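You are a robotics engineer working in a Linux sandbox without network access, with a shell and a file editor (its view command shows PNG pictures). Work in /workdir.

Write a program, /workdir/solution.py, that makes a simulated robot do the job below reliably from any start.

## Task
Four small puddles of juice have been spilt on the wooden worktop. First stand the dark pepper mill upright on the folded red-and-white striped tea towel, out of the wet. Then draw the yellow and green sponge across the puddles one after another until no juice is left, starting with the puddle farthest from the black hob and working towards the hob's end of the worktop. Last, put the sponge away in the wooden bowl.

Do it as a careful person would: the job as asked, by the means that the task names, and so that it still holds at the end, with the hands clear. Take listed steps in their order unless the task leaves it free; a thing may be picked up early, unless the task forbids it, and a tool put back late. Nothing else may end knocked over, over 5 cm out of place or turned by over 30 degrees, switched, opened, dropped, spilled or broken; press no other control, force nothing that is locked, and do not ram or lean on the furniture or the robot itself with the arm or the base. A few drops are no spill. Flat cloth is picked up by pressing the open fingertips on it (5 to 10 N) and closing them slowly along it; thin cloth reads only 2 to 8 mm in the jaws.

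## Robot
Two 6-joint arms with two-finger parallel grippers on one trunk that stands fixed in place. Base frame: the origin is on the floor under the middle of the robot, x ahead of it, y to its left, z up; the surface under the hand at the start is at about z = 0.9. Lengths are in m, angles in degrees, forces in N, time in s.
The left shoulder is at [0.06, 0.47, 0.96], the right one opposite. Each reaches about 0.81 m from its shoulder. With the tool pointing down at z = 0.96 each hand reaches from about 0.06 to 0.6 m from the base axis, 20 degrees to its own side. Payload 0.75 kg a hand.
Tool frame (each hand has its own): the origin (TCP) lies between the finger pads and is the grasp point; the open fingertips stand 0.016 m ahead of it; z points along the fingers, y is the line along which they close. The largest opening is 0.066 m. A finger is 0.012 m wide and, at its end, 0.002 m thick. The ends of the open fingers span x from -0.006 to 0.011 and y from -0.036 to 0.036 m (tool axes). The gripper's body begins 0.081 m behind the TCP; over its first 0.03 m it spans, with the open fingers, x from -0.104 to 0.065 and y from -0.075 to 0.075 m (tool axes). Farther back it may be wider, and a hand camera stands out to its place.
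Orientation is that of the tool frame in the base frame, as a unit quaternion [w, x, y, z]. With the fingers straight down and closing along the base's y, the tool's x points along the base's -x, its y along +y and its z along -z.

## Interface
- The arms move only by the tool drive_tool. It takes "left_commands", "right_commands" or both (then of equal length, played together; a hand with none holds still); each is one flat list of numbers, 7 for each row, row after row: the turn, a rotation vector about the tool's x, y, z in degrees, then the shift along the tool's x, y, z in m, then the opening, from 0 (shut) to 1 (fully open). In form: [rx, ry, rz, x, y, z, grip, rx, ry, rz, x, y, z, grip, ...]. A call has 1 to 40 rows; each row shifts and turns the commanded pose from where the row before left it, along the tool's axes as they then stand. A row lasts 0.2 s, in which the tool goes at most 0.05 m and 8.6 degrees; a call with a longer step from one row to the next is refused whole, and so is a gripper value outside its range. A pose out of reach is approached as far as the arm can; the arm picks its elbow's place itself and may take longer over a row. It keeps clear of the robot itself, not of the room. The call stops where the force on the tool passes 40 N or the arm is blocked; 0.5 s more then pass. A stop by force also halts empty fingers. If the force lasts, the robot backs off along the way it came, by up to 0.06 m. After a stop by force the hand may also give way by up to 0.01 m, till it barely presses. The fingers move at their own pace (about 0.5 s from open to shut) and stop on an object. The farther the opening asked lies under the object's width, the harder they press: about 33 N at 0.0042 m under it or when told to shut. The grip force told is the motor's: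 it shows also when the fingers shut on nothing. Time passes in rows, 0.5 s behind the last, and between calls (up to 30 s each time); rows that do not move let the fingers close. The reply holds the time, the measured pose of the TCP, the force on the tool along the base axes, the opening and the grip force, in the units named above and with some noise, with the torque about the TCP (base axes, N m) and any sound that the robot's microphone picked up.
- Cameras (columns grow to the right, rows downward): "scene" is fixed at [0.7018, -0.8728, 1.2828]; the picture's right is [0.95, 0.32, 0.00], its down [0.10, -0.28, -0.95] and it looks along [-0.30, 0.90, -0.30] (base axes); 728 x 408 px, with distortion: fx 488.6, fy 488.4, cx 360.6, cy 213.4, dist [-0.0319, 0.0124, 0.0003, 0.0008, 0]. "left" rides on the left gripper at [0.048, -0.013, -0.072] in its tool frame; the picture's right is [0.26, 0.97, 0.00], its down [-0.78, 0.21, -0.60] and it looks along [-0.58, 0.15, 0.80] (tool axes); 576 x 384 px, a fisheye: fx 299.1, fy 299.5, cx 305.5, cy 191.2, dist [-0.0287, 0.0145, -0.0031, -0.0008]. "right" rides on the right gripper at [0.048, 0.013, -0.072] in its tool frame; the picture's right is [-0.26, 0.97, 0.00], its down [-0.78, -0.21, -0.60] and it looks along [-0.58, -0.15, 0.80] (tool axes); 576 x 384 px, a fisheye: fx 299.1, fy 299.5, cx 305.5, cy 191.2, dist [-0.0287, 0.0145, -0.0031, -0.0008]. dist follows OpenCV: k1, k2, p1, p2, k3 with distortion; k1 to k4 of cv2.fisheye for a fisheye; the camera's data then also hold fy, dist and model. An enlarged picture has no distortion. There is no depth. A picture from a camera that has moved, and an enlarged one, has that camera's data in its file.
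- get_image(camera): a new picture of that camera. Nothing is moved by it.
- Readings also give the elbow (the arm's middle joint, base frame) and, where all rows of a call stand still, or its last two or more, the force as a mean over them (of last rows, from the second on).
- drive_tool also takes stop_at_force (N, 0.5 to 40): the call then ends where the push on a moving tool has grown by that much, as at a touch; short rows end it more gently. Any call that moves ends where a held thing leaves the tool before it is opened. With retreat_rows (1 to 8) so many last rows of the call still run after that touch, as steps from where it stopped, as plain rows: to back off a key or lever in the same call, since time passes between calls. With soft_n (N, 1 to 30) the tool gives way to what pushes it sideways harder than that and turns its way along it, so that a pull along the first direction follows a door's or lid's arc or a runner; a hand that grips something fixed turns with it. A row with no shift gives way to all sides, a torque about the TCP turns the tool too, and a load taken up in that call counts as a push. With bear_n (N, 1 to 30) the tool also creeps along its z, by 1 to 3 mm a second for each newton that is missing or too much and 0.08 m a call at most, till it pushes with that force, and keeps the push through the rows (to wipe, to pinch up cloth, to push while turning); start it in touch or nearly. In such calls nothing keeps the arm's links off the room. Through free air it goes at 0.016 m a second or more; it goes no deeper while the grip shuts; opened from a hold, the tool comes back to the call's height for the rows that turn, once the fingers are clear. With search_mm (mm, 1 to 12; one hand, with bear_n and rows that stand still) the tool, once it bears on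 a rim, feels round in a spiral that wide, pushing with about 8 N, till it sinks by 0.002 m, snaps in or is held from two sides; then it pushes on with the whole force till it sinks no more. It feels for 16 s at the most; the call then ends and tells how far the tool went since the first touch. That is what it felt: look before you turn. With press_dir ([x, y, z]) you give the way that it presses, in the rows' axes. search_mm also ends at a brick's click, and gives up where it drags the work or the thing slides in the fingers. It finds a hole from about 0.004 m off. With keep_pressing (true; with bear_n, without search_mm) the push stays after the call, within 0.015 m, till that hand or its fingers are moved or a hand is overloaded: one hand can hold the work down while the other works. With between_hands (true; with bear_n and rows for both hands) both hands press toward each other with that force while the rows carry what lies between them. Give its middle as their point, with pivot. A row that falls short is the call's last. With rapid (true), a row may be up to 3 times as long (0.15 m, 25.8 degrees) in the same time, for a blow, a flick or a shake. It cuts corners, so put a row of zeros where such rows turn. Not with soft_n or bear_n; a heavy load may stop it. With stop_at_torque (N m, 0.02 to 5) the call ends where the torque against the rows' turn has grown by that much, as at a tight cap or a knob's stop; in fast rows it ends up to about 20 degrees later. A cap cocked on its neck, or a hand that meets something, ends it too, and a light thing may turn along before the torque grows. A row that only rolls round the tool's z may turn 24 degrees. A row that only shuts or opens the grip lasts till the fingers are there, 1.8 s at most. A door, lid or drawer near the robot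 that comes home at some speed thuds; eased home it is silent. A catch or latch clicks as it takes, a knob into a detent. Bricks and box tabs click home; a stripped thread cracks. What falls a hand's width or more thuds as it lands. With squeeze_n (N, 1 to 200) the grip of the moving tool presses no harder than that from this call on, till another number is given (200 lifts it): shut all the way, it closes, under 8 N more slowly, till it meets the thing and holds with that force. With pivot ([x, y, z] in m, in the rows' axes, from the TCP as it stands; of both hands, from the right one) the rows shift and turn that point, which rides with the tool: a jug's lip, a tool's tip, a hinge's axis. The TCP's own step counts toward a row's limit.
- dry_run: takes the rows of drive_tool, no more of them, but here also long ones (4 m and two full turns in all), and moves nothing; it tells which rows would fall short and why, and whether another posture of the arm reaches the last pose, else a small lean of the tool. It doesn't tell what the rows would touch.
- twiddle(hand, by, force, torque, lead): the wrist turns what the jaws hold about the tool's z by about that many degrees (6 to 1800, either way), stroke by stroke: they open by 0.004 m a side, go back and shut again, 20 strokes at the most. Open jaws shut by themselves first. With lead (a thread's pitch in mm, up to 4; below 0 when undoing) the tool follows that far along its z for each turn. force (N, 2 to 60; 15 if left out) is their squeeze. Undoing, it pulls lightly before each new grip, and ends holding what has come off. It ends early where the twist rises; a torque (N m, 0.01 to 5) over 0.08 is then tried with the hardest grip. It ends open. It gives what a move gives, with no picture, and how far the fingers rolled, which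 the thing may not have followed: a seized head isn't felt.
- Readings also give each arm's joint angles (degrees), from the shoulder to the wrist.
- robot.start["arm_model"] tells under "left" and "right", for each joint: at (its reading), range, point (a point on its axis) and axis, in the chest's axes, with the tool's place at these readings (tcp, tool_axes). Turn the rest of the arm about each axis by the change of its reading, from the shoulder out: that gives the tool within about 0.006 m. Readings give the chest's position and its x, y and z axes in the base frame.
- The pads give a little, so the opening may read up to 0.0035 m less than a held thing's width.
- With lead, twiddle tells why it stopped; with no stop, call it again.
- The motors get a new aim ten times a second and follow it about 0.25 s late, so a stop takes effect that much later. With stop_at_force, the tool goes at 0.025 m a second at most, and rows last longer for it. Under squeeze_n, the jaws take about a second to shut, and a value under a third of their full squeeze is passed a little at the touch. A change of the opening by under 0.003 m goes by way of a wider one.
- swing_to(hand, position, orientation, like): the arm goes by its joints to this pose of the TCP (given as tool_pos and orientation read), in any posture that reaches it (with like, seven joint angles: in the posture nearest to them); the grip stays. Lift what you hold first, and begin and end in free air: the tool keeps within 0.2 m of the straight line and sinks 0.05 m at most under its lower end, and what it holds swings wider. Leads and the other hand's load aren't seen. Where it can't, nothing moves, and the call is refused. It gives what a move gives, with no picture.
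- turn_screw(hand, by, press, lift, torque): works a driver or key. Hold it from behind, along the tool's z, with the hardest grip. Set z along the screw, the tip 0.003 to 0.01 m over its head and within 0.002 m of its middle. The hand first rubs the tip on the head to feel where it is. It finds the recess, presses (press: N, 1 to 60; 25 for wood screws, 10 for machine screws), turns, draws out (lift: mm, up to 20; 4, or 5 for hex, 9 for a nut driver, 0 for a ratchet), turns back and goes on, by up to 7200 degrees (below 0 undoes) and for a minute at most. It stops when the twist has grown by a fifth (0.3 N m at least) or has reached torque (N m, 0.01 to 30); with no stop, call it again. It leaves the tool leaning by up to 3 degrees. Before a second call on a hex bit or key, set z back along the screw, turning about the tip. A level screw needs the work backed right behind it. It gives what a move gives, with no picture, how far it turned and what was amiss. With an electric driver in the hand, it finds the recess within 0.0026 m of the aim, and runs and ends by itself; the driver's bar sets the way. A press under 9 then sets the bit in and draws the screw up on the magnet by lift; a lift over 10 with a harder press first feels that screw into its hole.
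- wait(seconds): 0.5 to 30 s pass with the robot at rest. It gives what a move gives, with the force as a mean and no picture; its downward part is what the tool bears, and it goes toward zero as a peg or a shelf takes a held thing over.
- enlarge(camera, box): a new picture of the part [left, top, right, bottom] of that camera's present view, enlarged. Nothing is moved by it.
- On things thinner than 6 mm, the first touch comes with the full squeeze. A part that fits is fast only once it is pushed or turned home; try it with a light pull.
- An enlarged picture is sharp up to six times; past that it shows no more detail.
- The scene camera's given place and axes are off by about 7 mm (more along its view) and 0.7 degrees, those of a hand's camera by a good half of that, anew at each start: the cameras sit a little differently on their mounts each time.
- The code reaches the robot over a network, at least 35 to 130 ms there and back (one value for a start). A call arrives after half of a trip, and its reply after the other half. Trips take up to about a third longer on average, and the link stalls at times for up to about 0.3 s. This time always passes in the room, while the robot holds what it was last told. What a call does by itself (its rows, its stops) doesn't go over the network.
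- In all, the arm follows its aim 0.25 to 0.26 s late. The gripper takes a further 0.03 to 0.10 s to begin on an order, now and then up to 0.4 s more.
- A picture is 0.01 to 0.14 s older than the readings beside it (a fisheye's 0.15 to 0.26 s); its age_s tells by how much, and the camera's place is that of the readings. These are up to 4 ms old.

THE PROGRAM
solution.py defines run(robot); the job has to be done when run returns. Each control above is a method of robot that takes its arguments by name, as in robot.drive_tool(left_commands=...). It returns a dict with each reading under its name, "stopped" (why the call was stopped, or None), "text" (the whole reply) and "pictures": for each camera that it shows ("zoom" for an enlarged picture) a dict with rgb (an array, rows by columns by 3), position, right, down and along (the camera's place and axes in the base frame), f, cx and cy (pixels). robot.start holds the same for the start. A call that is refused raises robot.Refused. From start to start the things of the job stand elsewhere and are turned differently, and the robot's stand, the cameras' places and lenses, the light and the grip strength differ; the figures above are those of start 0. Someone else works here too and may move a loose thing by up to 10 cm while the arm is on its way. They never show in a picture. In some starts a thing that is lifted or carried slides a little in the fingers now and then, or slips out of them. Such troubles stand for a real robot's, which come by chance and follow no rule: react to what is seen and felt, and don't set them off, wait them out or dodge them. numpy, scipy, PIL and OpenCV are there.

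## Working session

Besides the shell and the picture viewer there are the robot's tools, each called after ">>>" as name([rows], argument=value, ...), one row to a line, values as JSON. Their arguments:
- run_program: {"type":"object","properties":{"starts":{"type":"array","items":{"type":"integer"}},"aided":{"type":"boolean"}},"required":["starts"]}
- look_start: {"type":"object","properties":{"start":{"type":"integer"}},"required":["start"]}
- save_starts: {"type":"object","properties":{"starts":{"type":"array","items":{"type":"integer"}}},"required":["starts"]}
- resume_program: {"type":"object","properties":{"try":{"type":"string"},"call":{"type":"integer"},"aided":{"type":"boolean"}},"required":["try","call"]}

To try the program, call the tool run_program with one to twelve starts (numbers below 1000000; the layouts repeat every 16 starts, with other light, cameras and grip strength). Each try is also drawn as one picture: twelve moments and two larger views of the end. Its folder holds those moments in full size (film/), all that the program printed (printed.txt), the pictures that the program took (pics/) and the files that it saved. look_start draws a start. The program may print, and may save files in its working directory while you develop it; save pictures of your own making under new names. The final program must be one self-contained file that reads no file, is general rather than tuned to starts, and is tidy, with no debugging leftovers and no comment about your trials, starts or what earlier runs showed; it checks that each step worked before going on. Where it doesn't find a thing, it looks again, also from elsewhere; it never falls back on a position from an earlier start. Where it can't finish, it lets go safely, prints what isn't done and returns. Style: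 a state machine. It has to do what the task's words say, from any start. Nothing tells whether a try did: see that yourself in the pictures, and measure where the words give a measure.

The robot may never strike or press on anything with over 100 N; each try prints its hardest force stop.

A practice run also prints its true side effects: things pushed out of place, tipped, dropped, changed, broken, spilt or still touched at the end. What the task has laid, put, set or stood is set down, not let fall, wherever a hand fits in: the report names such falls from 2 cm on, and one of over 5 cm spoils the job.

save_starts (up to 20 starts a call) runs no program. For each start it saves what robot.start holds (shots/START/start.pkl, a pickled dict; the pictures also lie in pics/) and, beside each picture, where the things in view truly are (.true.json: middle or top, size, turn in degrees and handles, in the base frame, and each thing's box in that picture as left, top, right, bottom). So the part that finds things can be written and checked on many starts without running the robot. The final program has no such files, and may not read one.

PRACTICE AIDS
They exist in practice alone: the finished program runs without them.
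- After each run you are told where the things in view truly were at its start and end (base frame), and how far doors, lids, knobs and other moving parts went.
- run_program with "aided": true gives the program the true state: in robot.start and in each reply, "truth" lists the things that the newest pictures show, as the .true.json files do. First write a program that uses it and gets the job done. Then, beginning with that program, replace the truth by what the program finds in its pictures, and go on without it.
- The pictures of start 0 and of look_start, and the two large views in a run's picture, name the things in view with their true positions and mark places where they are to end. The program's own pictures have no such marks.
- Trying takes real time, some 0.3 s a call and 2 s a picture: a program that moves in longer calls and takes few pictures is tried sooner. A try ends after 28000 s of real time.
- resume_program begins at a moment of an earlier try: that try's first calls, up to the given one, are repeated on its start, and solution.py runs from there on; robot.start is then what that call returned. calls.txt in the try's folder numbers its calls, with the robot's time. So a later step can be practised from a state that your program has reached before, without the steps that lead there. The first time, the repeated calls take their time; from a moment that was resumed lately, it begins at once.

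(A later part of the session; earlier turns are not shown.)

View /workdir/w/h0.png

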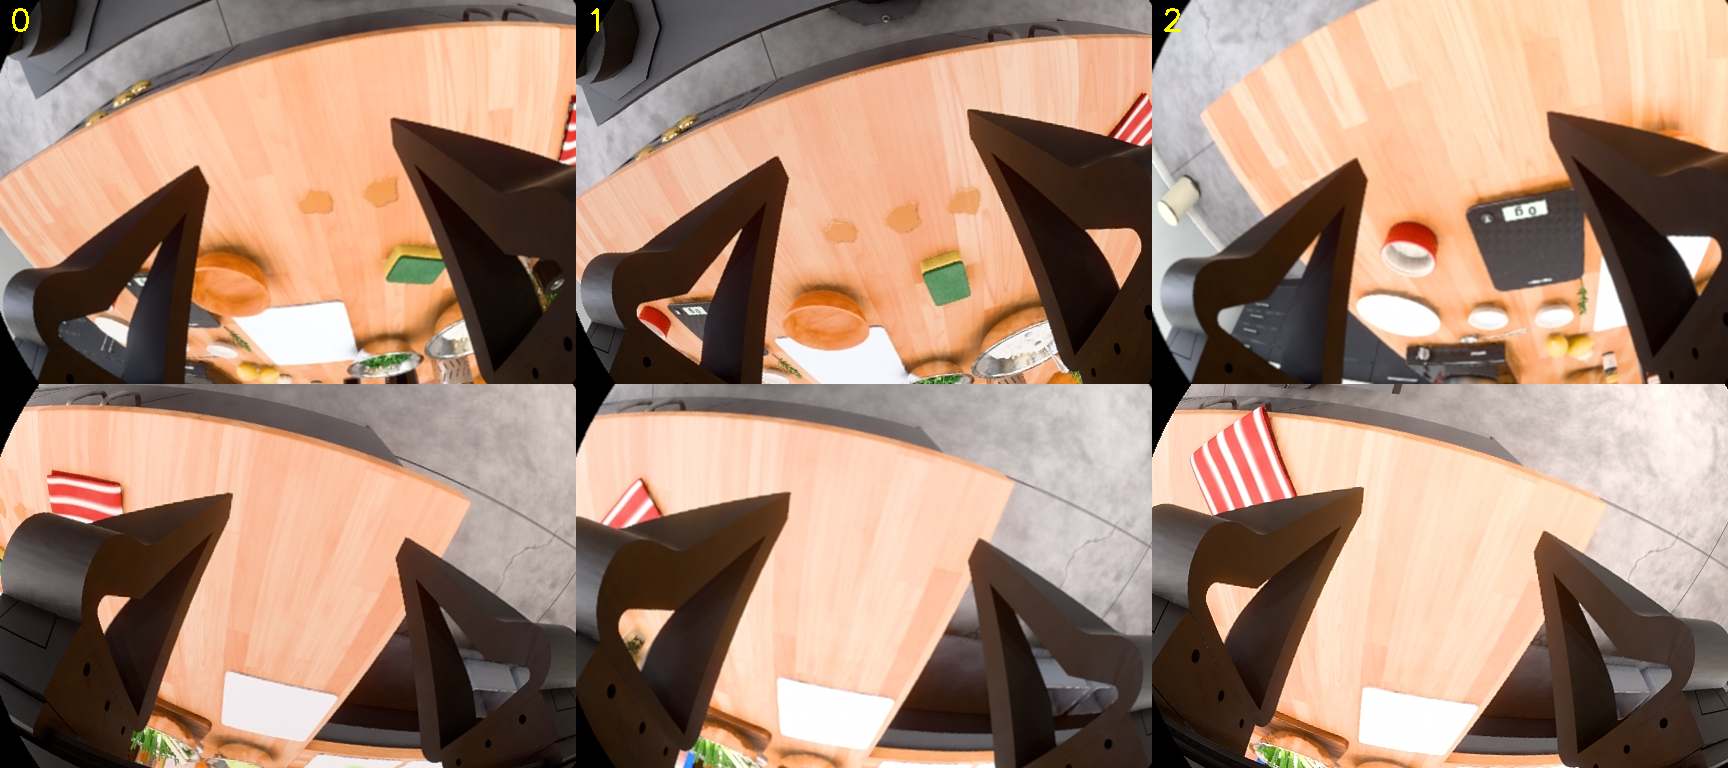

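```bash
cd /workdir; cat > solution.py <<'EOF'
import numpy as np, pickle
from scipy.spatial.transform import Rotation as Rot
def q2R(q): return Rot.from_quat([q[1],q[2],q[3],q[0]]).as_matrix()
def toolR(head,tilt):
    return (Rot.from_euler('z',head,degrees=True)*Rot.from_euler('y',180-tilt,degrees=True)).as_matrix()
def rows(p0,R0,p1,R1,g,step=0.03):
    rv=Rot.from_matrix(R0.T@R1).as_rotvec(degrees=True)
    n=int(max(1,np.ceil(np.linalg.norm(p1-p0)/step),np.ceil(np.linalg.norm(rv)/7)))
    out=[];R=R0
    for i in range(n):
        out+=list(rv/n)+list(R.T@(p1-p0)/n)+[g]
        R=R@Rot.from_rotvec(rv/n,degrees=True).as_matrix()
    return [float(x) for x in out]
def run(robot):
    s=robot.start
    print(s.keys()); print(s.get('truth'))
    print([m for m in dir(robot) if not m.startswith('_')])
    r=robot.enlarge(camera='scene',box=[440,160,560,250]); print(r['text'],{k:{a:b for a,b in v.items() if a!='rgb'} for k,v in r['pictures'].items()})
    p=np.array(s['left_tool_pos']);R=q2R(s['left_orientation'])
    p1=np.array([0.45,0.30,1.10]);R1=toolR(-25,35)
    rr=rows(p,R,p1,R1,1.0)
    r=robot.dry_run(left_commands=rr); print('DRY',r)
    r=robot.drive_tool(left_commands=rr); print(r.keys(),r['pictures'].keys(),r['text'])
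    print(p1,Rot.from_matrix(R1).as_quat())
    r=robot.drive_tool(left_commands=[0,0,0,0,0,0,1]*2); print(r['text'])
    r=robot.drive_tool(left_commands=[0,0,0,0,0,0,1]*2); print(r['text'])
    r=robot.get_image(camera='left'); print(r.keys(),r['text'],r.get('truth'))
    r=robot.dry_run(left_commands=[0,0,0,0,0,0.2,1,0,0,0,0,0,0.2,1]); print('DRY',r)
    p=np.array(s['right_tool_pos']);R=q2R(s['right_orientation'])
    p1=np.array([0.47,-0.1,1.10]);R1=toolR(40,20)
    r=robot.drive_tool(right_commands=rows(p,R,p1,R1,1.0)); print(r['text'])
    r=robot.get_image(camera='right')
    r=robot.get_image(camera='scene')
    r=robot.enlarge(camera='right',box=[200,100,400,250]); print(r['text'],{k:{a:(b if a!='rgb' else b.shape) for a,b in v.items()} for k,v in r['pictures'].items()})
EOF
```

```text
(no output)
```

>>> run_program(starts=[0], aided=true)

```text
start 0: the program ran to its end; ended at 9 s after 11 calls; force stops 0; side effects: none; picture: runs/002_start0/film.png
truly, at the start (base frame, m): pepper mill middle [0.632, 0.222, 0.937], turned -40.0 degrees; folded tea towel middle [0.445, 0.328, 0.908], turned -1.0 degrees; sponge middle [0.632, -0.012, 0.916]; wooden bowl middle [0.581, -0.324, 0.931], turned -74.0 degrees
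truly, at the end (base frame, m): pepper mill middle [0.632, 0.222, 0.937], turned -40.0 degrees; folded tea towel middle [0.445, 0.328, 0.908], turned -1.0 degrees; sponge middle [0.632, -0.012, 0.916]; wooden bowl middle [0.581, -0.324, 0.931], turned -74.0 degrees; head of the pepper mill middle [0.632, 0.222, 1.004], turned to 0.0 degrees (shut 0.0, open 360.0); tied bunch of rosemary middle [0.709, 0.273, 1.055], turned -89.0 degrees; faceted glass middle [0.722, 0.263, 0.948], turned -40.0 degrees
truly, parts that move: head of the pepper mill turns from 0 (shut) to 360 (open) degrees: 0 at the start, 0 to 0 on the way, 0 at the end
]
DRY {'stopped': None, 'text': 'every row is in reach', 'every row is in reach': '', 'truth': [{'name': 'pepper mill', 'centre': [0.632, 0.222, 0.937], 'size': [0.06, 0.06, 0.074], 'yaw': -40.0, 'tilt': 0, 'foot_top_z': [0.9, 0.974]}, {'name': 'folded tea towel', 'centre': [0.445, 0.328, 0.908], 'size': [0.158, 0.164, 0.017], 'yaw': -1.0, 'tilt': 0, 'foot_top_z': [0.899, 0.917]}, {'name': 'sponge', 'centre': [0.632, -0.012, 0.916], 'corners': [[0.678, 0.016, 0.903], [0.624, 0.041, 0.917], [0.586, -0.04, 0.929], [0.64, -0.065, 0.917]], 'top_z': 0.932}, {'name': 'wooden bowl', 'centre': [0.581, -0.324, 0.931], 'size': [0.15, 0.146, 0.062], 'yaw': -74.0, 'tilt': 0, 'foot_top_z': [0.9, 0.962]}, {'name': 'head of the pepper mill', 'centre': [0.632, 0.222, 1.004], 'handles': [[0.632, 0.222, 0.999]], 'moves': 'turns', 'axis': [0.0, 0.0, 1.0], 'pivot': [0.632, 0.222, 0.999], 'now': 0.0, 'shut_open': [0.0, 360.0]}, {'name': 'top of the pepper mill', 'centre': [0.632, 0.222, 0.972], 'size': [0.053, 0.053, 0.012], 'yaw': -40.0, 'tilt': 0, 'foot_top_z': [0.966, 0.978]}, {'name': 'tied bunch of rosemary', 'centre': [0.709, 0.273, 1.055], 'size':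 [0.127, 0.114, 0.296], 'yaw': -89.0, 'tilt': 3, 'foot_top_z': [0.904, 1.207]}, {'name': 'faceted glass', 'centre': [0.722, 0.263, 0.948], 'size': [0.085, 0.085, 0.096], 'yaw': -40.0, 'tilt': 0, 'foot_top_z': [0.9, 0.996]}], 'pictures': {}}
t: 8.3
left_tool_pos: [0.4473, 0.3019, 1.0945]
left_orientation: [0.287, 0.211, 0.932, -0.058]
left_wrist_force: [-8.8, 4.7, -3.6]
left_wrist_torque: [0.07, 0.32, 0.02]
left_finger_gap: 0.066
left_grasp_force: 0.1
left_joint angles: [23.2, -9.3, 0.0, 100.4, 0.7, 54.9, -2.5]
left_elbow: [0.0708, 0.4673, 1.2672]
right_tool_pos: [0.4679, -0.1035, 1.1019]
right_orientation: [0.161, -0.334, 0.927, 0.061]
right_wrist_force: [-20.4, -17.7, -13.4]
right_wrist_torque: [-0.31, 0.19, -0.05]
right_finger_gap: 0.0661
right_grasp_force: 0.1
right_joint angles: [42.2, 28.7, 0.0, 42.8, -0.6, 88.7, 2.4]
right_elbow: [0.2051, -0.3377, 1.1944]
right joints allow a turn about the tool's z of: [170.0, -170.0]
chest position: [0.0, -0.0, 0.96]
chest axes: [[1.0, 0.0, 0.0], [0.0, 1.0, 0.0], [0.0, 0.0, 1.0]]
2.66 times; it has an f, cx and cy of its own {'zoom': {'position': array([ 0.4075, -0.1379,  1.1531]), 'right': array([-0.4346,  0.8959,  0.0928]), 'down': array([0.5352, 0.1741, 0.8265]), 'along': array([ 0.7244,  0.4089, -0.5551]), 'f': 796.3, 'cx': 305.1, 'cy': 336.3, 'age_s': 0.232, 'rgb': (576, 576, 3)}}
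```

```bash
cd /workdir; ls runs/002_start0 runs/002_start0/*/; cat runs/002_start0/calls.txt | cut -c1-200; cut -c1-420 runs/002_start0/printed.txt | grep -v -E "elbow|chest|torque|grasp_force|finger_gap" | head -70
```

```text
runs/002_start0:
calls.txt
film
film.png
pics
printed.txt
solution.py

runs/002_start0/film/:
00_0s.png
01_0s.png
02_6s.png
03_6s.png
04_6s.png
05_6s.png
06_9s.png
07_9s.png
08_9s.png
09_9s.png
10_9s.png
11_9s.png

runs/002_start0/pics/:
000_left.json
000_left.png
000_right.json
000_right.png
000_scene.json
000_scene.png
001_zoom.json
001_zoom.png
007_left.json
007_left.png
010_right.json
010_right.png
011_scene.json
011_scene.png
012_zoom.json
012_zoom.png
1 0.2 s enlarge
2 0.3 s dry_run
3 3.8 s drive_tool
4 4.9 s drive_tool
5 6.0 s drive_tool
6 6.1 s get_image
7 6.3 s dry_run
8 8.3 s drive_tool
9 8.5 s get_image
10 8.7 s get_image
11 8.8 s enlarge
[{'name': 'pepper mill', 'centre': [0.632, 0.222, 0.937], 'size': [0.06, 0.06, 0.074], 'yaw': -40.0, 'tilt': 0, 'foot_top_z': [0.9, 0.974]}, {'name': 'folded tea towel', 'centre': [0.445, 0.328, 0.908], 'size': [0.158, 0.164, 0.017], 'yaw': -1.0, 'tilt': 0, 'foot_top_z': [0.899, 0.917]}, {'name': 'sponge', 'centre': [0.632, -0.012, 0.916], 'corners': [[0.678, 0.016, 0.903], [0.624, 0.041, 0.917], [0.586, -0.04, 0.929
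['Refused', 'start']
4.52 times; it has an f, cx and cy of its own {'zoom': {'position': array([ 0.7018, -0.8728,  1.2828]), 'right': array([0.9477, 0.3193, 0.    ]), 'down': array([ 0.0959, -0.2847, -0.9538]), 'along': array([-0.3046,  0.9039, -0.3004]), 'f': 2206.1, 'cx': -267.5, 'cy': 242.6, 'age_s': 0.038}}
DRY {'stopped': None, 'text': 'every row is in reach', 'every row is in reach': '', 'truth': [{'name': 'pepper mill', 'centre': [0.632, 0.222, 0.937], 'size': [0.06, 0.06, 0.074], 'yaw': -40.0, 'tilt': 0, 'foot_top_z': [0.9, 0.974]}, {'name': 'folded tea towel', 'centre': [0.445, 0.328, 0.908], 'size': [0.158, 0.164, 0.017], 'yaw': -1.0, 'tilt': 0, 'foot_top_z': [0.899, 0.917]}, {'name': 'sponge', 'centre': [0.632, -
left_tool_pos: [0.4453, 0.3036, 1.0933]
left_orientation: [0.285, 0.21, 0.934, -0.058]
left_wrist_force: [-11.8, 5.3, -6.7]
left_joint angles: [23.0, -9.6, 0.0, 100.8, 0.8, 55.0, -2.7]
right_tool_pos: [0.267, -0.1131, 1.1479]
right_orientation: [-0.004, -0.001, 1.0, -0.003]
right_wrist_force: [4.0, 7.1, 7.8]
right_joint angles: [59.8, 15.4, 0.0, 52.3, 0.3, 112.9, 59.7]
left joints allow a turn about the tool's z of: [170.0, -170.0]
[0.45 0.3  1.1 ] [ 0.20642213  0.93111005 -0.06508465  0.29357787]
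t: 4.9
left_tool_pos: [0.4466, 0.3021, 1.0936]
left_orientation: [0.286, 0.211, 0.933, -0.058]
left_wrist_force: [-11.7, 5.3, -5.7]
left_mean force: [-11.34, 6.37, -6.52]
left_joint angles: [23.2, -9.3, 0.0, 100.5, 0.7, 54.9, -2.5]
right_tool_pos: [0.267, -0.1131, 1.1479]
right_orientation: [-0.004, -0.001, 1.0, -0.003]
right_wrist_force: [3.8, 7.9, 7.0]
right_mean force: [3.98, 7.24, 6.75]
right_joint angles: [59.7, 15.4, 0.0, 52.3, 0.3, 112.9, 59.7]
left joints allow a turn about the tool's z of: [170.0, -170.0]
t: 6.0
left_tool_pos: [0.4468, 0.302, 1.094]
left_orientation: [0.287, 0.21, 0.933, -0.058]
left_wrist_force: [-9.6, 5.3, -5.4]
left_mean force: [-10.38, 5.46, -5.46]
left_joint angles: [23.2, -9.3, 0.0, 100.5, 0.7, 54.9, -2.5]
right_tool_pos: [0.267, -0.1132, 1.1478]
right_orientation: [-0.004, -0.001, 1.0, -0.003]
right_wrist_force: [3.5, 6.7, 5.5]
right_mean force: [3.4, 6.89, 6.37]
right_joint angles: [59.7, 15.4, 0.0, 52.3, 0.3, 112.9, 59.7]
left joints allow a turn about the tool's z of: [170.0, -170.0]
dict_keys(['stopped', 'text', 'taken', 'truth', 'pictures']) taken [{'name': 'pepper mill', 'centre': [0.632, 0.222, 0.937], 'size': [0.06, 0.06, 0.074], 'yaw': -40.0, 'tilt': 0, 'foot_top_z': [0.9, 0.974]}, {'name': 'folded tea towel', 'centre': [0.445, 0.328, 0.908], 'size': [0.158, 0.164, 0.017], 'yaw': -1.0, 'tilt': 0, 'foot_top_z': [0.899, 0.917]}, {'name': 'sponge', 'centre': [0.632, -0.012, 0.916], 'corners': 
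DRY {'stopped': None, 'text': 'every row is in reach', 'every row is in reach': '', 'truth': [{'name': 'pepper mill', 'centre': [0.632, 0.222, 0.937], 'size': [0.06, 0.06, 0.074], 'yaw': -40.0, 'tilt': 0, 'foot_top_z': [0.9, 0.974]}, {'name': 'folded tea towel', 'centre': [0.445, 0.328, 0.908], 'size': [0.158, 0.164, 0.017], 'yaw': -1.0, 'tilt': 0, 'foot_top_z': [0.899, 0.917]}, {'name': 'sponge', 'centre': [0.632, -
t: 8.3
left_tool_pos: [0.4473, 0.3019, 1.0945]
left_orientation: [0.287, 0.211, 0.932, -0.058]
left_wrist_force: [-8.8, 4.7, -3.6]
left_joint angles: [23.2, -9.3, 0.0, 100.4, 0.7, 54.9, -2.5]
right_tool_pos: [0.4679, -0.1035, 1.1019]
right_orientation: [0.161, -0.334, 0.927, 0.061]
right_wrist_force: [-20.4, -17.7, -13.4]
right_joint angles: [42.2, 28.7, 0.0, 42.8, -0.6, 88.7, 2.4]
right joints allow a turn about the tool's z of: [170.0, -170.0]
2.66 times; it has an f, cx and cy of its own {'zoom': {'position': array([ 0.4075, -0.1379,  1.1531]), 'right': array([-0.4346,  0.8959,  0.0928]), 'down': array([0.5352, 0.1741, 0.8265]), 'along': array([ 0.7244,  0.4089, -0.5551]), 'f': 796.3, 'cx': 305.1, 'cy': 336.3, 'age_s': 0.232, 'rgb': (576, 576, 3)}}
```

View /workdir/runs/002_start0/film.png

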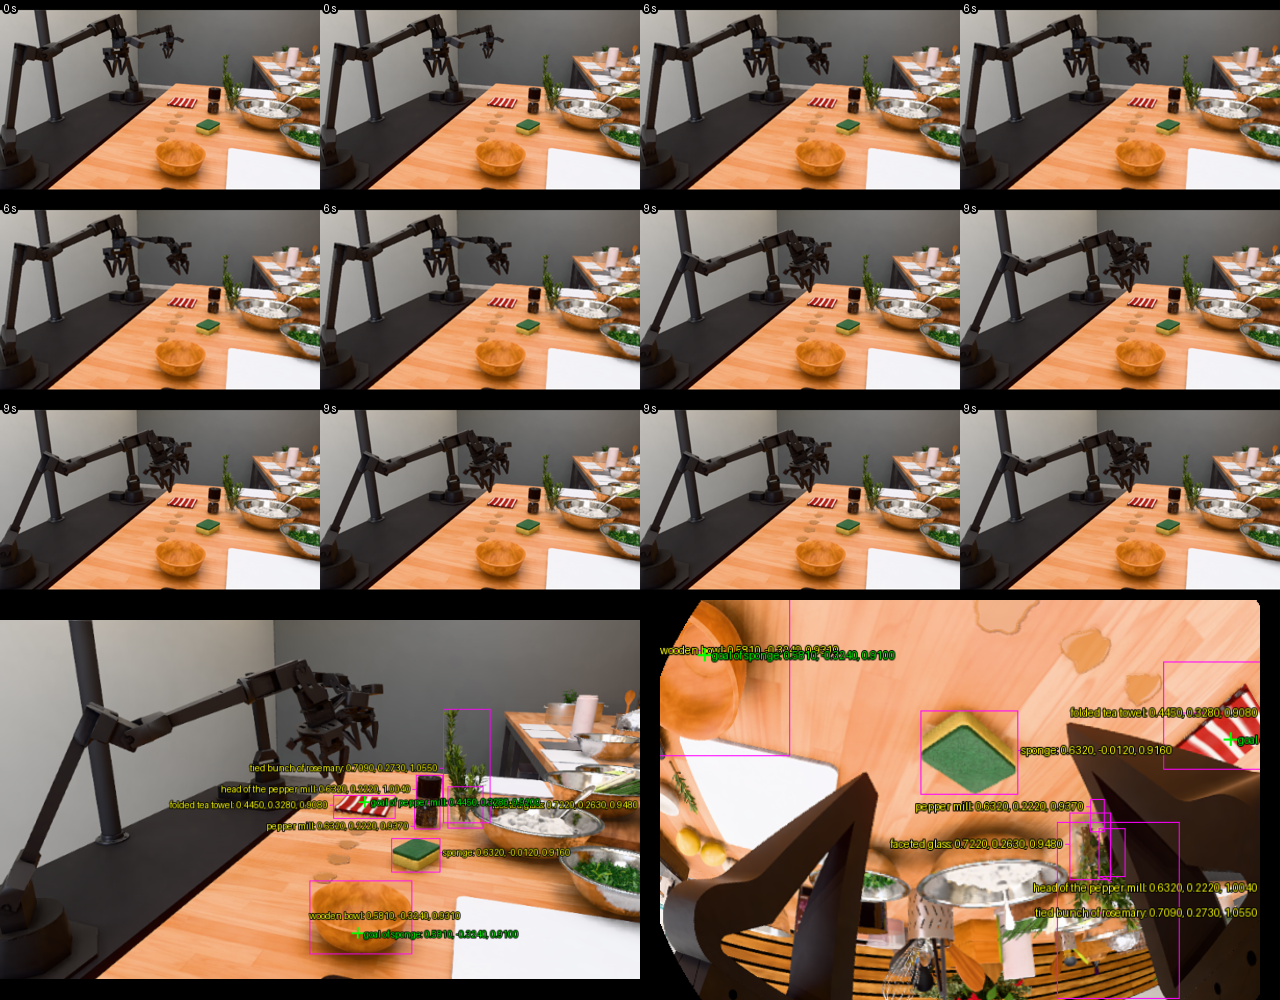

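```bash
cd /workdir; python3 -c "
import cv2,numpy as np
a=[cv2.imread('runs/002_start0/pics/'+n) for n in ['001_zoom.png','012_zoom.png','007_left.png','010_right.png']]
print([x.shape for x in a])
W=np.zeros((576+384,1152,3),np.uint8)
W[:a[0].shape[0],:min(576,a[0].shape[1])]=a[0][:,:576];W[:576,576:]=a[1];W[576:,:576]=a[2];W[576:,576:]=a[3]
cv2.imwrite('w/a.png',W)"
```

```text
[(409, 728, 3), (576, 576, 3), (384, 576, 3), (384, 576, 3)]
```

View /workdir/w/a.png

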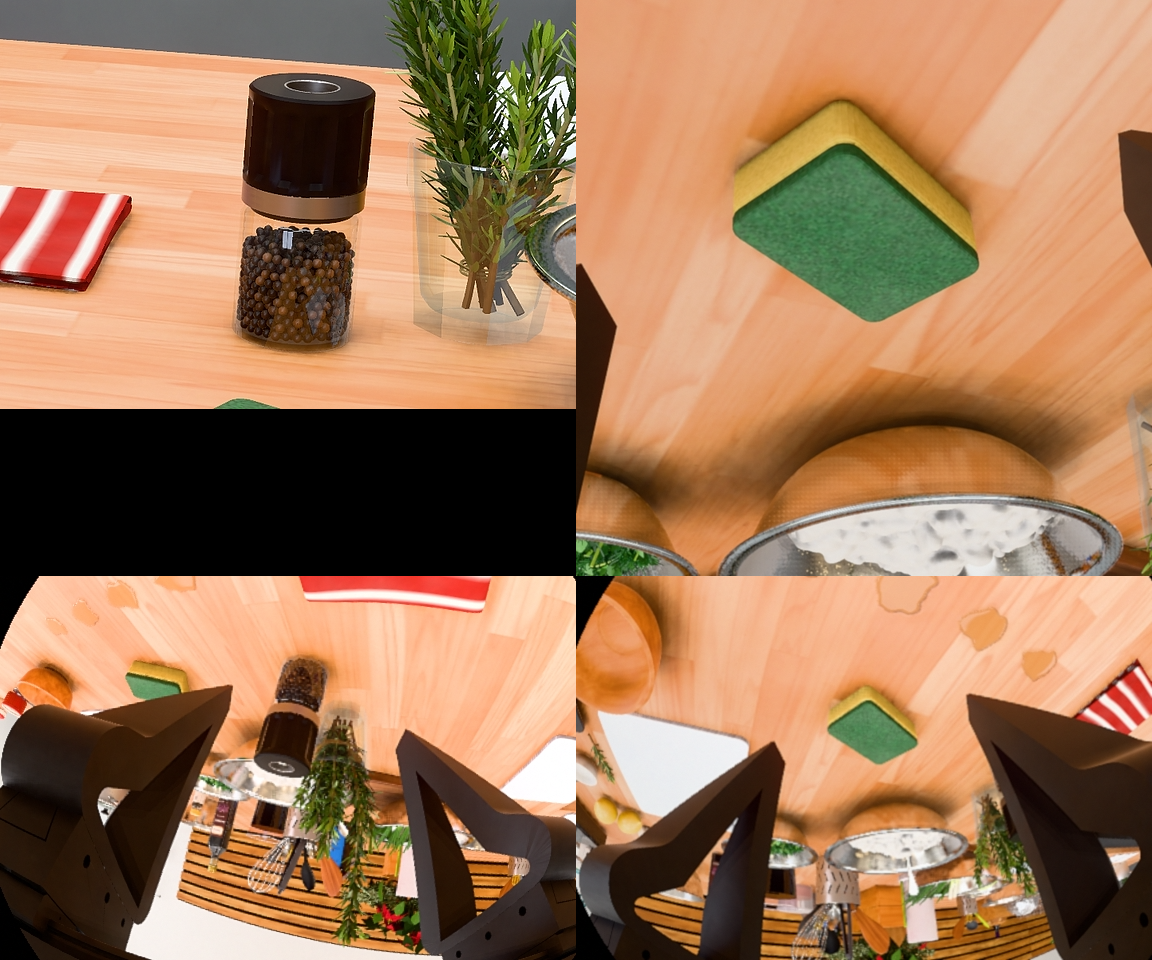

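```bash
cd /workdir; cat > w/lib.py <<'EOF'
import numpy as np, cv2, pickle, json
from scipy.spatial.transform import Rotation as Rot
class Cam:
    def __init__(s,d):
        s.rgb=d.get('rgb'); s.p=np.array(d['position'],float)
        M=np.array([d['right'],d['down'],d['along']],float).T
        u,_,v=np.linalg.svd(M); s.R=u@v
        s.f=np.array([d['f'],d.get('fy',d['f'])]); s.c=np.array([d['cx'],d['cy']]); s.model=d.get('model'); s.k=np.array(d.get('dist',[0]*5),float)
    def proj(s,P):
        return s.projc((np.asarray(P,float)-s.p)@s.R)
    def projc(s,q):
        if s.model=='fisheye':
            r=np.hypot(q[...,0],q[...,1]); t=np.arctan2(r,q[...,2]); k=s.k
            td=t*(1+k[0]*t**2+k[1]*t**4+k[2]*t**6+k[3]*t**8)
            xy=q[...,:2]*(td/np.maximum(r,1e-12))[...,None]
            xy=np.where((t>1.4)[...,None],1e3,xy)
        else:
            z=np.maximum(q[...,2],1e-6); x=q[...,0]/z;y=q[...,1]/z; r2=np.minimum(x*x+y*y,2);k=s.k
            g=1+k[0]*r2+k[1]*r2*r2+k[4]*r2**3
            xy=np.stack([x*g+2*k[2]*x*y+k[3]*(r2+2*x*x),y*g+k[2]*(r2+2*y*y)+2*k[3]*x*y],-1)
        return xy*s.f+s.c
    def rayc(s,uv):
        d=(np.asarray(uv,float)-s.c)/s.f
        if s.model=='fisheye':
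            td=np.linalg.norm(d,axis=-1);t=td.copy();k=s.k
            for _ in range(8): t=td/(1+k[0]*t**2+k[1]*t**4+k[2]*t**6+k[3]*t**8)
            return np.concatenate([d*(np.sin(t)/np.maximum(td,1e-12))[...,None],np.cos(t)[...,None]],-1)
        x=d.copy()
        for _ in range(8):
            q=np.concatenate([x,np.ones(x.shape[:-1]+(1,))],-1); x=x+d-(s.projc(q)-s.c)/s.f
        q=np.concatenate([x,np.ones(x.shape[:-1]+(1,))],-1); return q/np.linalg.norm(q,axis=-1,keepdims=True)
    def ray(s,uv): return s.rayc(uv)@s.R.T
    def hit(s,uv,z):
        r=s.ray(uv); return s.p+r*((z-s.p[2])/r[...,2])[...,None]
    def ortho(s,x0,x1,y0,y1,res,z=0.9):
        X,Y=np.meshgrid(np.arange(x1,x0,-res),np.arange(y1,y0,-res),indexing='ij')
        uv=s.proj(np.stack([X,Y,np.full_like(X,z)],-1)).astype(np.float32)
        return cv2.remap(s.rgb,uv[...,0],uv[...,1],cv2.INTER_LINEAR)
def load(path):
    d=json.load(open(path+'.json')); d['rgb']=cv2.imread(path+'.png')[:,:,::-1].copy(); return d
def start(s): return pickle.load(open(f'/workdir/shots/{s}/start.pkl','rb'))
def truth(s): return {t['name']:t for t in json.load(open(f'/workdir/shots/{s}/pics/000_scene.true.json'))['things']}
def save(name,rgb): cv2.imwrite('/workdir/w/'+name+'.png',np.ascontiguousarray(rgb[:,:,::-1]) if rgb.ndim==3 else rgb)
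def grid(ims,n):
    h=max(i.shape[0] for i in ims);w=max(i.shape[1] for i in ims)
    W=np.zeros((h*((len(ims)+n-1)//n),w*n,3),np.uint8)
    for k,i in enumerate(ims):
        if i.ndim==2:i=np.dstack([i]*3)
        W[k//n*h:k//n*h+i.shape[0],k%n*w:k%n*w+i.shape[1]]=i
    return W
EOF
cd w; python3 -c "
from lib import *
ims=[]
for s in range(16):
    c=Cam(start(s)['pictures']['scene']);o=c.ortho(0.25,0.75,-0.5,0.5,0.0025).copy()
    px=lambda x,y:(int((0.5-y)/0.0025),int((0.75-x)/0.0025))
    for x in np.arange(0.3,0.75,0.1):
        for y in np.arange(-0.4,0.5,0.1): cv2.circle(o,px(x,y),1,(0,0,255),-1)
    for sy in (0.47,-0.47):
        for D in (0.62,0.72): cv2.circle(o,px(0.06,sy),int(D/0.0025),(0,200,255),1)
    cv2.circle(o,px(*truth(s)['sponge']['centre'][:2]),3,(255,0,255),-1)
    cv2.putText(o,str(s),(5,195),0,0.7,(255,255,255),2)
    ims.append(o)
save('a',grid(ims,4))"
```

```text
(no output)
```

View /workdir/w/a.png

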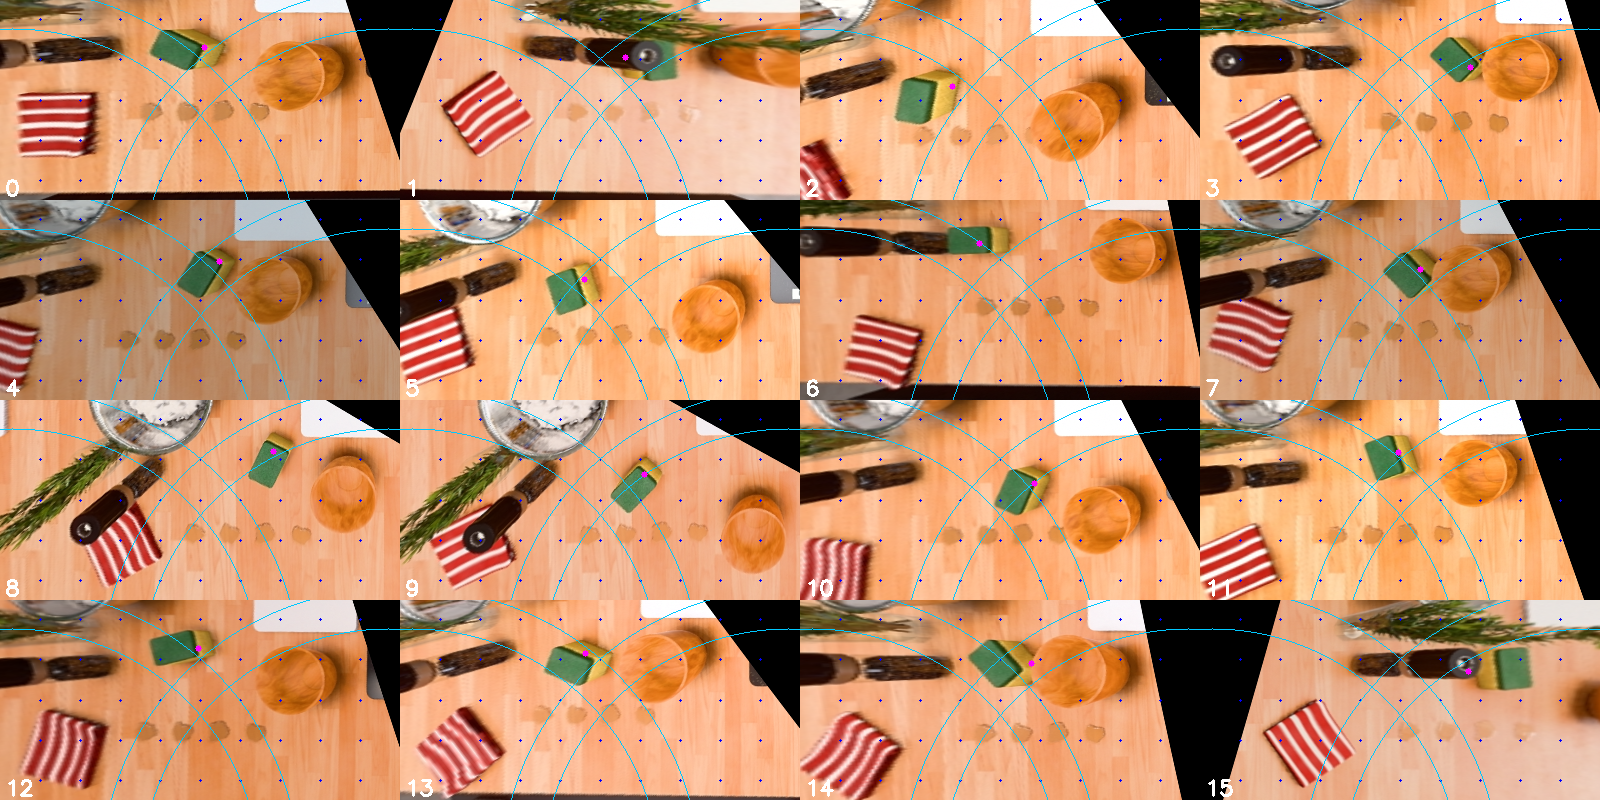

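```bash
cd /workdir; cat > solution.py <<'EOF'
import numpy as np, pickle
from scipy.spatial.transform import Rotation as Rot
def q2R(q): return Rot.from_quat([q[1],q[2],q[3],q[0]]).as_matrix()
def toolR(head,tilt):
    return (Rot.from_euler('z',head,degrees=True)*Rot.from_euler('y',180-tilt,degrees=True)).as_matrix()
def rows(p0,R0,p1,R1,g,step=0.03):
    rv=Rot.from_matrix(R0.T@R1).as_rotvec(degrees=True)
    n=int(max(1,np.ceil(np.linalg.norm(p1-p0)/step),np.ceil(np.linalg.norm(rv)/7)))
    out=[];R=R0
    for i in range(n):
        out+=list(rv/n)+list(R.T@(p1-p0)/n)+[g]
        R=R@Rot.from_rotvec(rv/n,degrees=True).as_matrix()
    return [float(x) for x in out]+[0,0,0,0,0,0,g]*2
def run(robot):
    st=robot.start; log=[]
    def go(h,p,R,g=1.0,pic=True):
        nonlocal st
        st=robot.drive_tool(**{h+'_commands':rows(np.array(st[h+'_tool_pos']),q2R(st[h+'_orientation']),np.array(p),R,g)})
        if pic:
            r=robot.get_image(camera=h)
            log.append(dict(h=h,st={k:v for k,v in st.items() if k not in('pictures','text','truth')},pic=r['pictures'][h],truth=r['truth'],goal=(p,R)))
            print(h,p,st[h+'_tool_pos'],st[h+'_wrist_force'],st['stopped'])
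    r=robot.get_image(camera='scene')
    log.append(dict(h='scene',pic=r['pictures']['scene'],truth=r['truth']))
    for h,s in (('left',1),('right',-1)):
        o='left' if s<0 else 'right'
        go(o,[0.25,-s*0.5,1.15],toolR(0,0),pic=False)
        for x,y,z,hd,t in [(0.35,0.35,1.15,0,0),(0.40,0.25,1.15,0,-10),(0.36,0.12,1.15,0,-10),(0.33,0.0,1.15,0,0),(0.42,0.02,1.12,-45,10),(0.50,0.02,1.06,-45,30),(0.52,0.0,1.02,-45,45),(0.42,0.0,0.98,-50,30),(0.42,0.1,0.97,-20,20),(0.42,0.2,1.05,-20,45),(0.42,0.3,1.1,0,10)]:
            go(h,[x,s*y,z],toolR(s*hd,t))
    pickle.dump(dict(start=robot.start,log=log),open('log.pkl','wb'))
EOF
```

```text
(no output)
```

>>> run_program(starts=[0,1,4,5], aided=true)

```text
start 0: the program ran to its end; ended at 52 s after 47 calls; force stops 0; side effects: none; picture: runs/003_start0/film.png
truly, at the start (base frame, m): pepper mill middle [0.632, 0.222, 0.937], turned -40.0 degrees; folded tea towel middle [0.445, 0.328, 0.908], turned -1.0 degrees; sponge middle [0.632, -0.012, 0.916]; wooden bowl middle [0.581, -0.324, 0.931], turned -74.0 degrees
truly, at the end (base frame, m): pepper mill middle [0.632, 0.222, 0.937], turned -40.0 degrees; folded tea towel middle [0.445, 0.328, 0.908], turned -1.0 degrees; sponge middle [0.632, -0.012, 0.916]; wooden bowl middle [0.581, -0.324, 0.931], turned -74.0 degrees; kitchen scale tare button middle [0.584, -0.575, 0.919], slid to -0.0 (shut 0.0, open 0.002); kitchen scale middle [0.67, -0.52, 0.909], turned -90.0 degrees
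truly, parts that move: head of the pepper mill turns from 0 (shut) to 360 (open) degrees: 0 at the start, 0 to 0 on the way, 0 at the end; kitchen scale tare button slides from 0 (shut) to 2 (open) mm: -0 at the start, -0 to -0 on the way, -0 at the end
left [0.35, 0.35, 1.15] [0.3479, 0.3504, 1.1479] [-11.6, 6.8, -13.5] None
left [0.4, 0.25, 1.15] [0.4043, 0.2494, 1.1515] [-20.7, 13.0, -18.6] None
left [0.36, 0.12, 1.15] [0.388, 0.2073, 1.1495] [-10.6, 8.6, -7.9] None
left [0.33, 0.0, 1.15] [0.3774, 0.1733, 1.1484] [-18.8, 17.4, -18.7] None
left [0.42, 0.02, 1.12] [0.3819, 0.1516, 1.143] [-6.6, 7.3, -4.0] None
left [0.5, 0.02, 1.06] [0.499, 0.0195, 1.0622] [5.1, -6.5, 9.0] None
left [0.52, 0.0, 1.02] [0.5208, -0.0039, 0.9931] [20.7, -23.1, 4.0] None
left [0.42, 0.0, 0.98] [0.4219, 0.0005, 0.9827] [10.9, -14.1, -0.6] None
left [0.42, 0.1, 0.97] [0.4176, 0.0984, 0.9724] [11.0, -13.1, -1.0] None
left [0.42, 0.2, 1.05] [0.4197, 0.2017, 1.054] [11.0, -11.1, 3.8] None
left [0.42, 0.3, 1.1] [0.4158, 0.3035, 1.1056] [-14.0, 5.9, -10.1] None
right [0.35, -0.35, 1.15] [0.3464, -0.3517, 1.1517] [-11.9, -5.9, -12.8] None
right [0.4, -0.25, 1.15] [0.4024, -0.2492, 1.1511] [-22.1, -13.7, -19.2] None
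right [0.36, -0.12, 1.15] [0.3871, -0.2075, 1.1494] [-20.3, -15.9, -18.9] None
right [0.33, -0.0, 1.15] [0.3764, -0.1731, 1.1476] [-20.3, -18.4, -18.7] None
right [0.42, -0.02, 1.12] [0.382, -0.1522, 1.1421] [-18.7, -18.3, -17.6] None
right [0.5, -0.02, 1.06] [0.4987, -0.0179, 1.062] [-11.1, -10.8, -2.5] None
right [0.52, -0.0, 1.02] [0.5223, 0.0025, 0.9909] [21.4, 23.2, 3.1] None
right [0.42, -0.0, 0.98] [0.4211, -0.0006, 0.9822] [11.3, 14.2, -1.3] None
right [0.42, -0.1, 0.97] [0.4185, -0.0976, 0.9731] [12.9, 16.5, -0.2] None
right [0.42, -0.2, 1.05] [0.4198, -0.2014, 1.0539] [11.3, 12.1, 3.7] None
right [0.42, -0.3, 1.1] [0.4153, -0.305, 1.1084] [-13.2, -5.9, -11.1] None

start 1: the program ran to its end; ended at 47 s after 47 calls; force stops 0; side effects: none; picture: runs/003_start1/film.png
truly, at the start (base frame, m): pepper mill middle [0.632, 0.172, 0.937], turned -40.0 degrees; folded tea towel middle [0.466, 0.298, 0.908], turned -144.0 degrees; sponge middle [0.607, -0.064, 0.916]; wooden bowl middle [0.625, -0.279, 0.931], turned 102.0 degrees
truly, at the end (base frame, m): pepper mill middle [0.632, 0.172, 0.937], turned -40.0 degrees; folded tea towel middle [0.466, 0.298, 0.908], turned -144.0 degrees; sponge middle [0.607, -0.064, 0.916]; wooden bowl middle [0.625, -0.279, 0.931], turned 102.0 degrees; kitchen scale middle [0.67, -0.57, 0.909], turned -90.0 degrees
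truly, parts that move: kitchen scale tare button slides from 0 (shut) to 2 (open) mm: -0 at the start, -0 to -0 on the way, -0 at the end; head of the pepper mill turns from 0 (shut) to 360 (open) degrees: 0 at the start, 0 to 0 on the way, 0 at the end
left [0.35, 0.35, 1.15] [0.3465, 0.3491, 1.1469] [-12.1, 6.2, -11.4] None
left [0.4, 0.25, 1.15] [0.4039, 0.2493, 1.153] [-20.8, 12.5, -18.2] None
left [0.36, 0.12, 1.15] [0.3895, 0.2084, 1.1485] [-20.2, 14.6, -19.2] None
left [0.33, 0.0, 1.15] [0.3776, 0.1746, 1.1478] [-19.6, 17.5, -17.4] None
left [0.42, 0.02, 1.12] [0.3835, 0.1529, 1.142] [-17.7, 16.9, -17.5] None
left [0.5, 0.02, 1.06] [0.4958, 0.0184, 1.0609] [-2.7, 1.4, 3.5] None
left [0.52, 0.0, 1.02] [0.5221, -0.0037, 0.9918] [20.8, -22.3, 2.4] None
left [0.42, 0.0, 0.98] [0.4234, 0.0016, 0.9824] [13.7, -18.0, 1.1] None
left [0.42, 0.1, 0.97] [0.416, 0.0988, 0.97] [12.9, -15.7, -0.5] None
left [0.42, 0.2, 1.05] [0.4205, 0.1995, 1.0559] [11.3, -11.4, 3.4] None
left [0.42, 0.3, 1.1] [0.4135, 0.3038, 1.107] [-14.0, 6.2, -10.0] None
right [0.35, -0.35, 1.15] [0.347, -0.35, 1.1498] [-11.3, -5.8, -9.0] None
right [0.4, -0.25, 1.15] [0.4029, -0.2519, 1.1501] [-19.3, -12.0, -15.6] None
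right [0.36, -0.12, 1.15] [0.384, -0.1988, 1.1493] [-19.3, -15.0, -17.9] None
right [0.33, -0.0, 1.15] [0.3722, -0.1724, 1.1493] [-14.8, -14.0, -12.7] None
right [0.42, -0.02, 1.12] [0.3756, -0.1606, 1.1475] [-12.6, -12.1, -8.8] None
right [0.5, -0.02, 1.06] [0.5002, -0.0151, 1.0573] [6.2, 6.4, 7.5] None
right [0.52, -0.0, 1.02] [0.5195, -0.0001, 0.9934] [13.9, 16.3, 1.1] None
right [0.42, -0.0, 0.98] [0.4204, -0.0005, 0.9838] [11.6, 13.6, -1.7] None
right [0.42, -0.1, 0.97] [0.4187, -0.0977, 0.9742] [11.8, 15.1, -0.3] None
right [0.42, -0.2, 1.05] [0.4206, -0.2009, 1.0535] [10.8, 10.9, 4.2] None
right [0.42, -0.3, 1.1] [0.4148, -0.3036, 1.1083] [-13.0, -6.4, -9.8] None

start 4: the program ran to its end; ended at 45 s after 47 calls; force stops 0; side effects: none; picture: runs/003_start4/film.png
truly, at the start (base frame, m): pepper mill middle [0.582, 0.272, 0.937], turned -40.0 degrees; folded tea towel middle [0.395, 0.482, 0.908], turned 166.0 degrees; sponge middle [0.596, -0.048, 0.916]; wooden bowl middle [0.572, -0.246, 0.931], turned -86.0 degrees; kitchen scale tare button middle [0.534, -0.525, 0.919], slid to -0.0 (shut 0.0, open 0.002); kitchen scale middle [0.62, -0.47, 0.909], turned -90.0 degrees; ramekin middle [0.57, -0.66, 0.923], turned -90.0 degrees
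truly, at the end (base frame, m): pepper mill middle [0.582, 0.272, 0.937], turned -40.0 degrees; folded tea towel middle [0.395, 0.482, 0.908], turned 166.0 degrees; sponge middle [0.596, -0.048, 0.916]; wooden bowl middle [0.572, -0.246, 0.931], turned -86.0 degrees; kitchen scale tare button middle [0.534, -0.525, 0.919], slid to -0.0 (shut 0.0, open 0.002); kitchen scale middle [0.62, -0.47, 0.909], turned -90.0 degrees; head of the pepper mill middle [0.582, 0.272, 1.004], turned to 0.0 degrees (shut 0.0, open 360.0); ramekin middle [0.57, -0.66, 0.923], turned -90.0 degrees; tied bunch of rosemary middle [0.659, 0.323, 1.055], turned -89.0 degrees
truly, parts that move: kitchen scale tare button slides from 0 (shut) to 2 (open) mm: -0 at the start, -0 to -0 on the way, -0 at the end; head of the pepper mill turns from 0 (shut) to 360 (open) degrees: 0 at the start, 0 to 0 on the way, 0 at the end
left [0.35, 0.35, 1.15] [0.3474, 0.3506, 1.1459] [-10.2, 5.4, -10.4] None
left [0.4, 0.25, 1.15] [0.403, 0.2479, 1.1501] [-22.2, 13.4, -19.9] None
left [0.36, 0.12, 1.15] [0.3873, 0.2074, 1.1494] [-21.7, 16.8, -20.5] None
left [0.33, 0.0, 1.15] [0.3728, 0.1664, 1.1474] [-19.6, 17.2, -17.2] None
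left [0.42, 0.02, 1.12] [0.3751, 0.1552, 1.1449] [-18.6, 18.9, -16.5] None
left [0.5, 0.02, 1.06] [0.5033, 0.0143, 1.0569] [10.4, -12.3, 10.5] None
left [0.52, 0.0, 1.02] [0.5193, -0.0001, 1.0] [21.1, -22.9, 3.6] None
left [0.42, 0.0, 0.98] [0.4207, 0.0004, 0.9822] [10.7, -12.8, -1.7] None
left [0.42, 0.1, 0.97] [0.4193, 0.0966, 0.9721] [13.5, -15.4, -0.8] None
left [0.42, 0.2, 1.05] [0.4203, 0.2031, 1.0545] [10.8, -12.2, 4.8] None
left [0.42, 0.3, 1.1] [0.4164, 0.3036, 1.1046] [-11.0, 3.8, -9.1] None
right [0.35, -0.35, 1.15] [0.3447, -0.3506, 1.1539] [-12.0, -6.5, -10.9] None
right [0.4, -0.25, 1.15] [0.4036, -0.2493, 1.1488] [-20.9, -13.3, -16.4] None
right [0.36, -0.12, 1.15] [0.3859, -0.207, 1.1495] [-19.9, -16.1, -18.2] None
right [0.33, -0.0, 1.15] [0.3741, -0.1732, 1.147] [-18.8, -17.3, -15.2] None
right [0.42, -0.02, 1.12] [0.3775, -0.1606, 1.1452] [-17.9, -16.6, -15.8] None
right [0.5, -0.02, 1.06] [0.5023, -0.0211, 1.0633] [2.3, 2.0, 7.1] None
right [0.52, -0.0, 1.02] [0.5207, 0.0032, 0.9879] [19.8, 21.1, 2.1] None
right [0.42, -0.0, 0.98] [0.4217, -0.0001, 0.9824] [15.0, 18.6, 1.0] None
right [0.42, -0.1, 0.97] [0.4169, -0.096, 0.9735] [13.1, 16.0, -0.7] None
right [0.42, -0.2, 1.05] [0.4182, -0.204, 1.0529] [10.5, 12.4, 3.9] None
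right [0.42, -0.3, 1.1] [0.4158, -0.3032, 1.1084] [-13.8, -4.9, -10.7] None

start 5: the program ran to its end; ended at 48 s after 47 calls; force stops 0; side effects: none; picture: runs/003_start5/film.png
truly, at the start (base frame, m): pepper mill middle [0.582, 0.222, 0.937], turned -40.0 degrees; folded tea towel middle [0.403, 0.397, 0.908], turned 19.0 degrees; sponge middle [0.551, 0.038, 0.916]; wooden bowl middle [0.509, -0.316, 0.931], turned 139.0 degrees
truly, at the end (base frame, m): pepper mill middle [0.582, 0.222, 0.937], turned -40.0 degrees; folded tea towel middle [0.403, 0.397, 0.908], turned 19.0 degrees; sponge middle [0.551, 0.038, 0.916]; wooden bowl middle [0.509, -0.316, 0.931], turned 139.0 degrees; kitchen scale tare button middle [0.534, -0.575, 0.919], slid to -0.0 (shut 0.0, open 0.002); kitchen scale middle [0.62, -0.52, 0.909], turned -90.0 degrees
truly, parts that move: head of the pepper mill turns from 0 (shut) to 360 (open) degrees: 0 at the start, 0 to 0 on the way, 0 at the end; kitchen scale tare button slides from 0 (shut) to 2 (open) mm: -0 at the start, -0 to -0 on the way, -0 at the end
left [0.35, 0.35, 1.15] [0.3502, 0.3497, 1.1475] [-13.7, 5.9, -12.2] None
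left [0.4, 0.25, 1.15] [0.4007, 0.2499, 1.1509] [-21.3, 13.4, -18.8] None
left [0.36, 0.12, 1.15] [0.3829, 0.1975, 1.1486] [-22.4, 18.0, -20.2] None
left [0.33, 0.0, 1.15] [0.3762, 0.1802, 1.1482] [-15.9, 13.5, -12.4] None
left [0.42, 0.02, 1.12] [0.3817, 0.1582, 1.1419] [-19.8, 18.1, -15.3] None
left [0.5, 0.02, 1.06] [0.4992, 0.0176, 1.0647] [4.3, -4.5, 8.6] None
left [0.52, 0.0, 1.02] [0.5213, -0.0034, 0.9891] [22.2, -23.2, 2.6] None
left [0.42, 0.0, 0.98] [0.4204, 0.0003, 0.9851] [16.1, -21.0, 0.7] None
left [0.42, 0.1, 0.97] [0.4195, 0.0984, 0.9706] [13.3, -16.9, -0.6] None
left [0.42, 0.2, 1.05] [0.4195, 0.2026, 1.0544] [11.5, -11.7, 4.8] None
left [0.42, 0.3, 1.1] [0.416, 0.3036, 1.106] [-14.7, 7.1, -11.2] None
right [0.35, -0.35, 1.15] [0.346, -0.3515, 1.1503] [-11.7, -6.5, -12.6] None
right [0.4, -0.25, 1.15] [0.4052, -0.2505, 1.1513] [-20.7, -14.5, -19.9] None
right [0.36, -0.12, 1.15] [0.3915, -0.2159, 1.15] [-21.7, -16.3, -18.9] None
right [0.33, -0.0, 1.15] [0.3763, -0.1725, 1.1477] [-19.1, -17.6, -17.6] None
right [0.42, -0.02, 1.12] [0.3826, -0.1496, 1.1427] [5.5, 4.0, 7.5] None
right [0.5, -0.02, 1.06] [0.4982, -0.0193, 1.0597] [-0.6, -0.1, 4.1] None
right [0.52, -0.0, 1.02] [0.5216, 0.0039, 0.9941] [21.9, 22.1, 3.8] None
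right [0.42, -0.0, 0.98] [0.4214, -0.0016, 0.9815] [14.7, 18.2, 0.1] None
right [0.42, -0.1, 0.97] [0.4194, -0.0972, 0.9737] [13.9, 17.1, -0.6] None
right [0.42, -0.2, 1.05] [0.4178, -0.2035, 1.0545] [11.1, 11.3, 4.1] None
right [0.42, -0.3, 1.1] [0.4149, -0.3025, 1.1078] [-15.1, -6.8, -11.7] None
```

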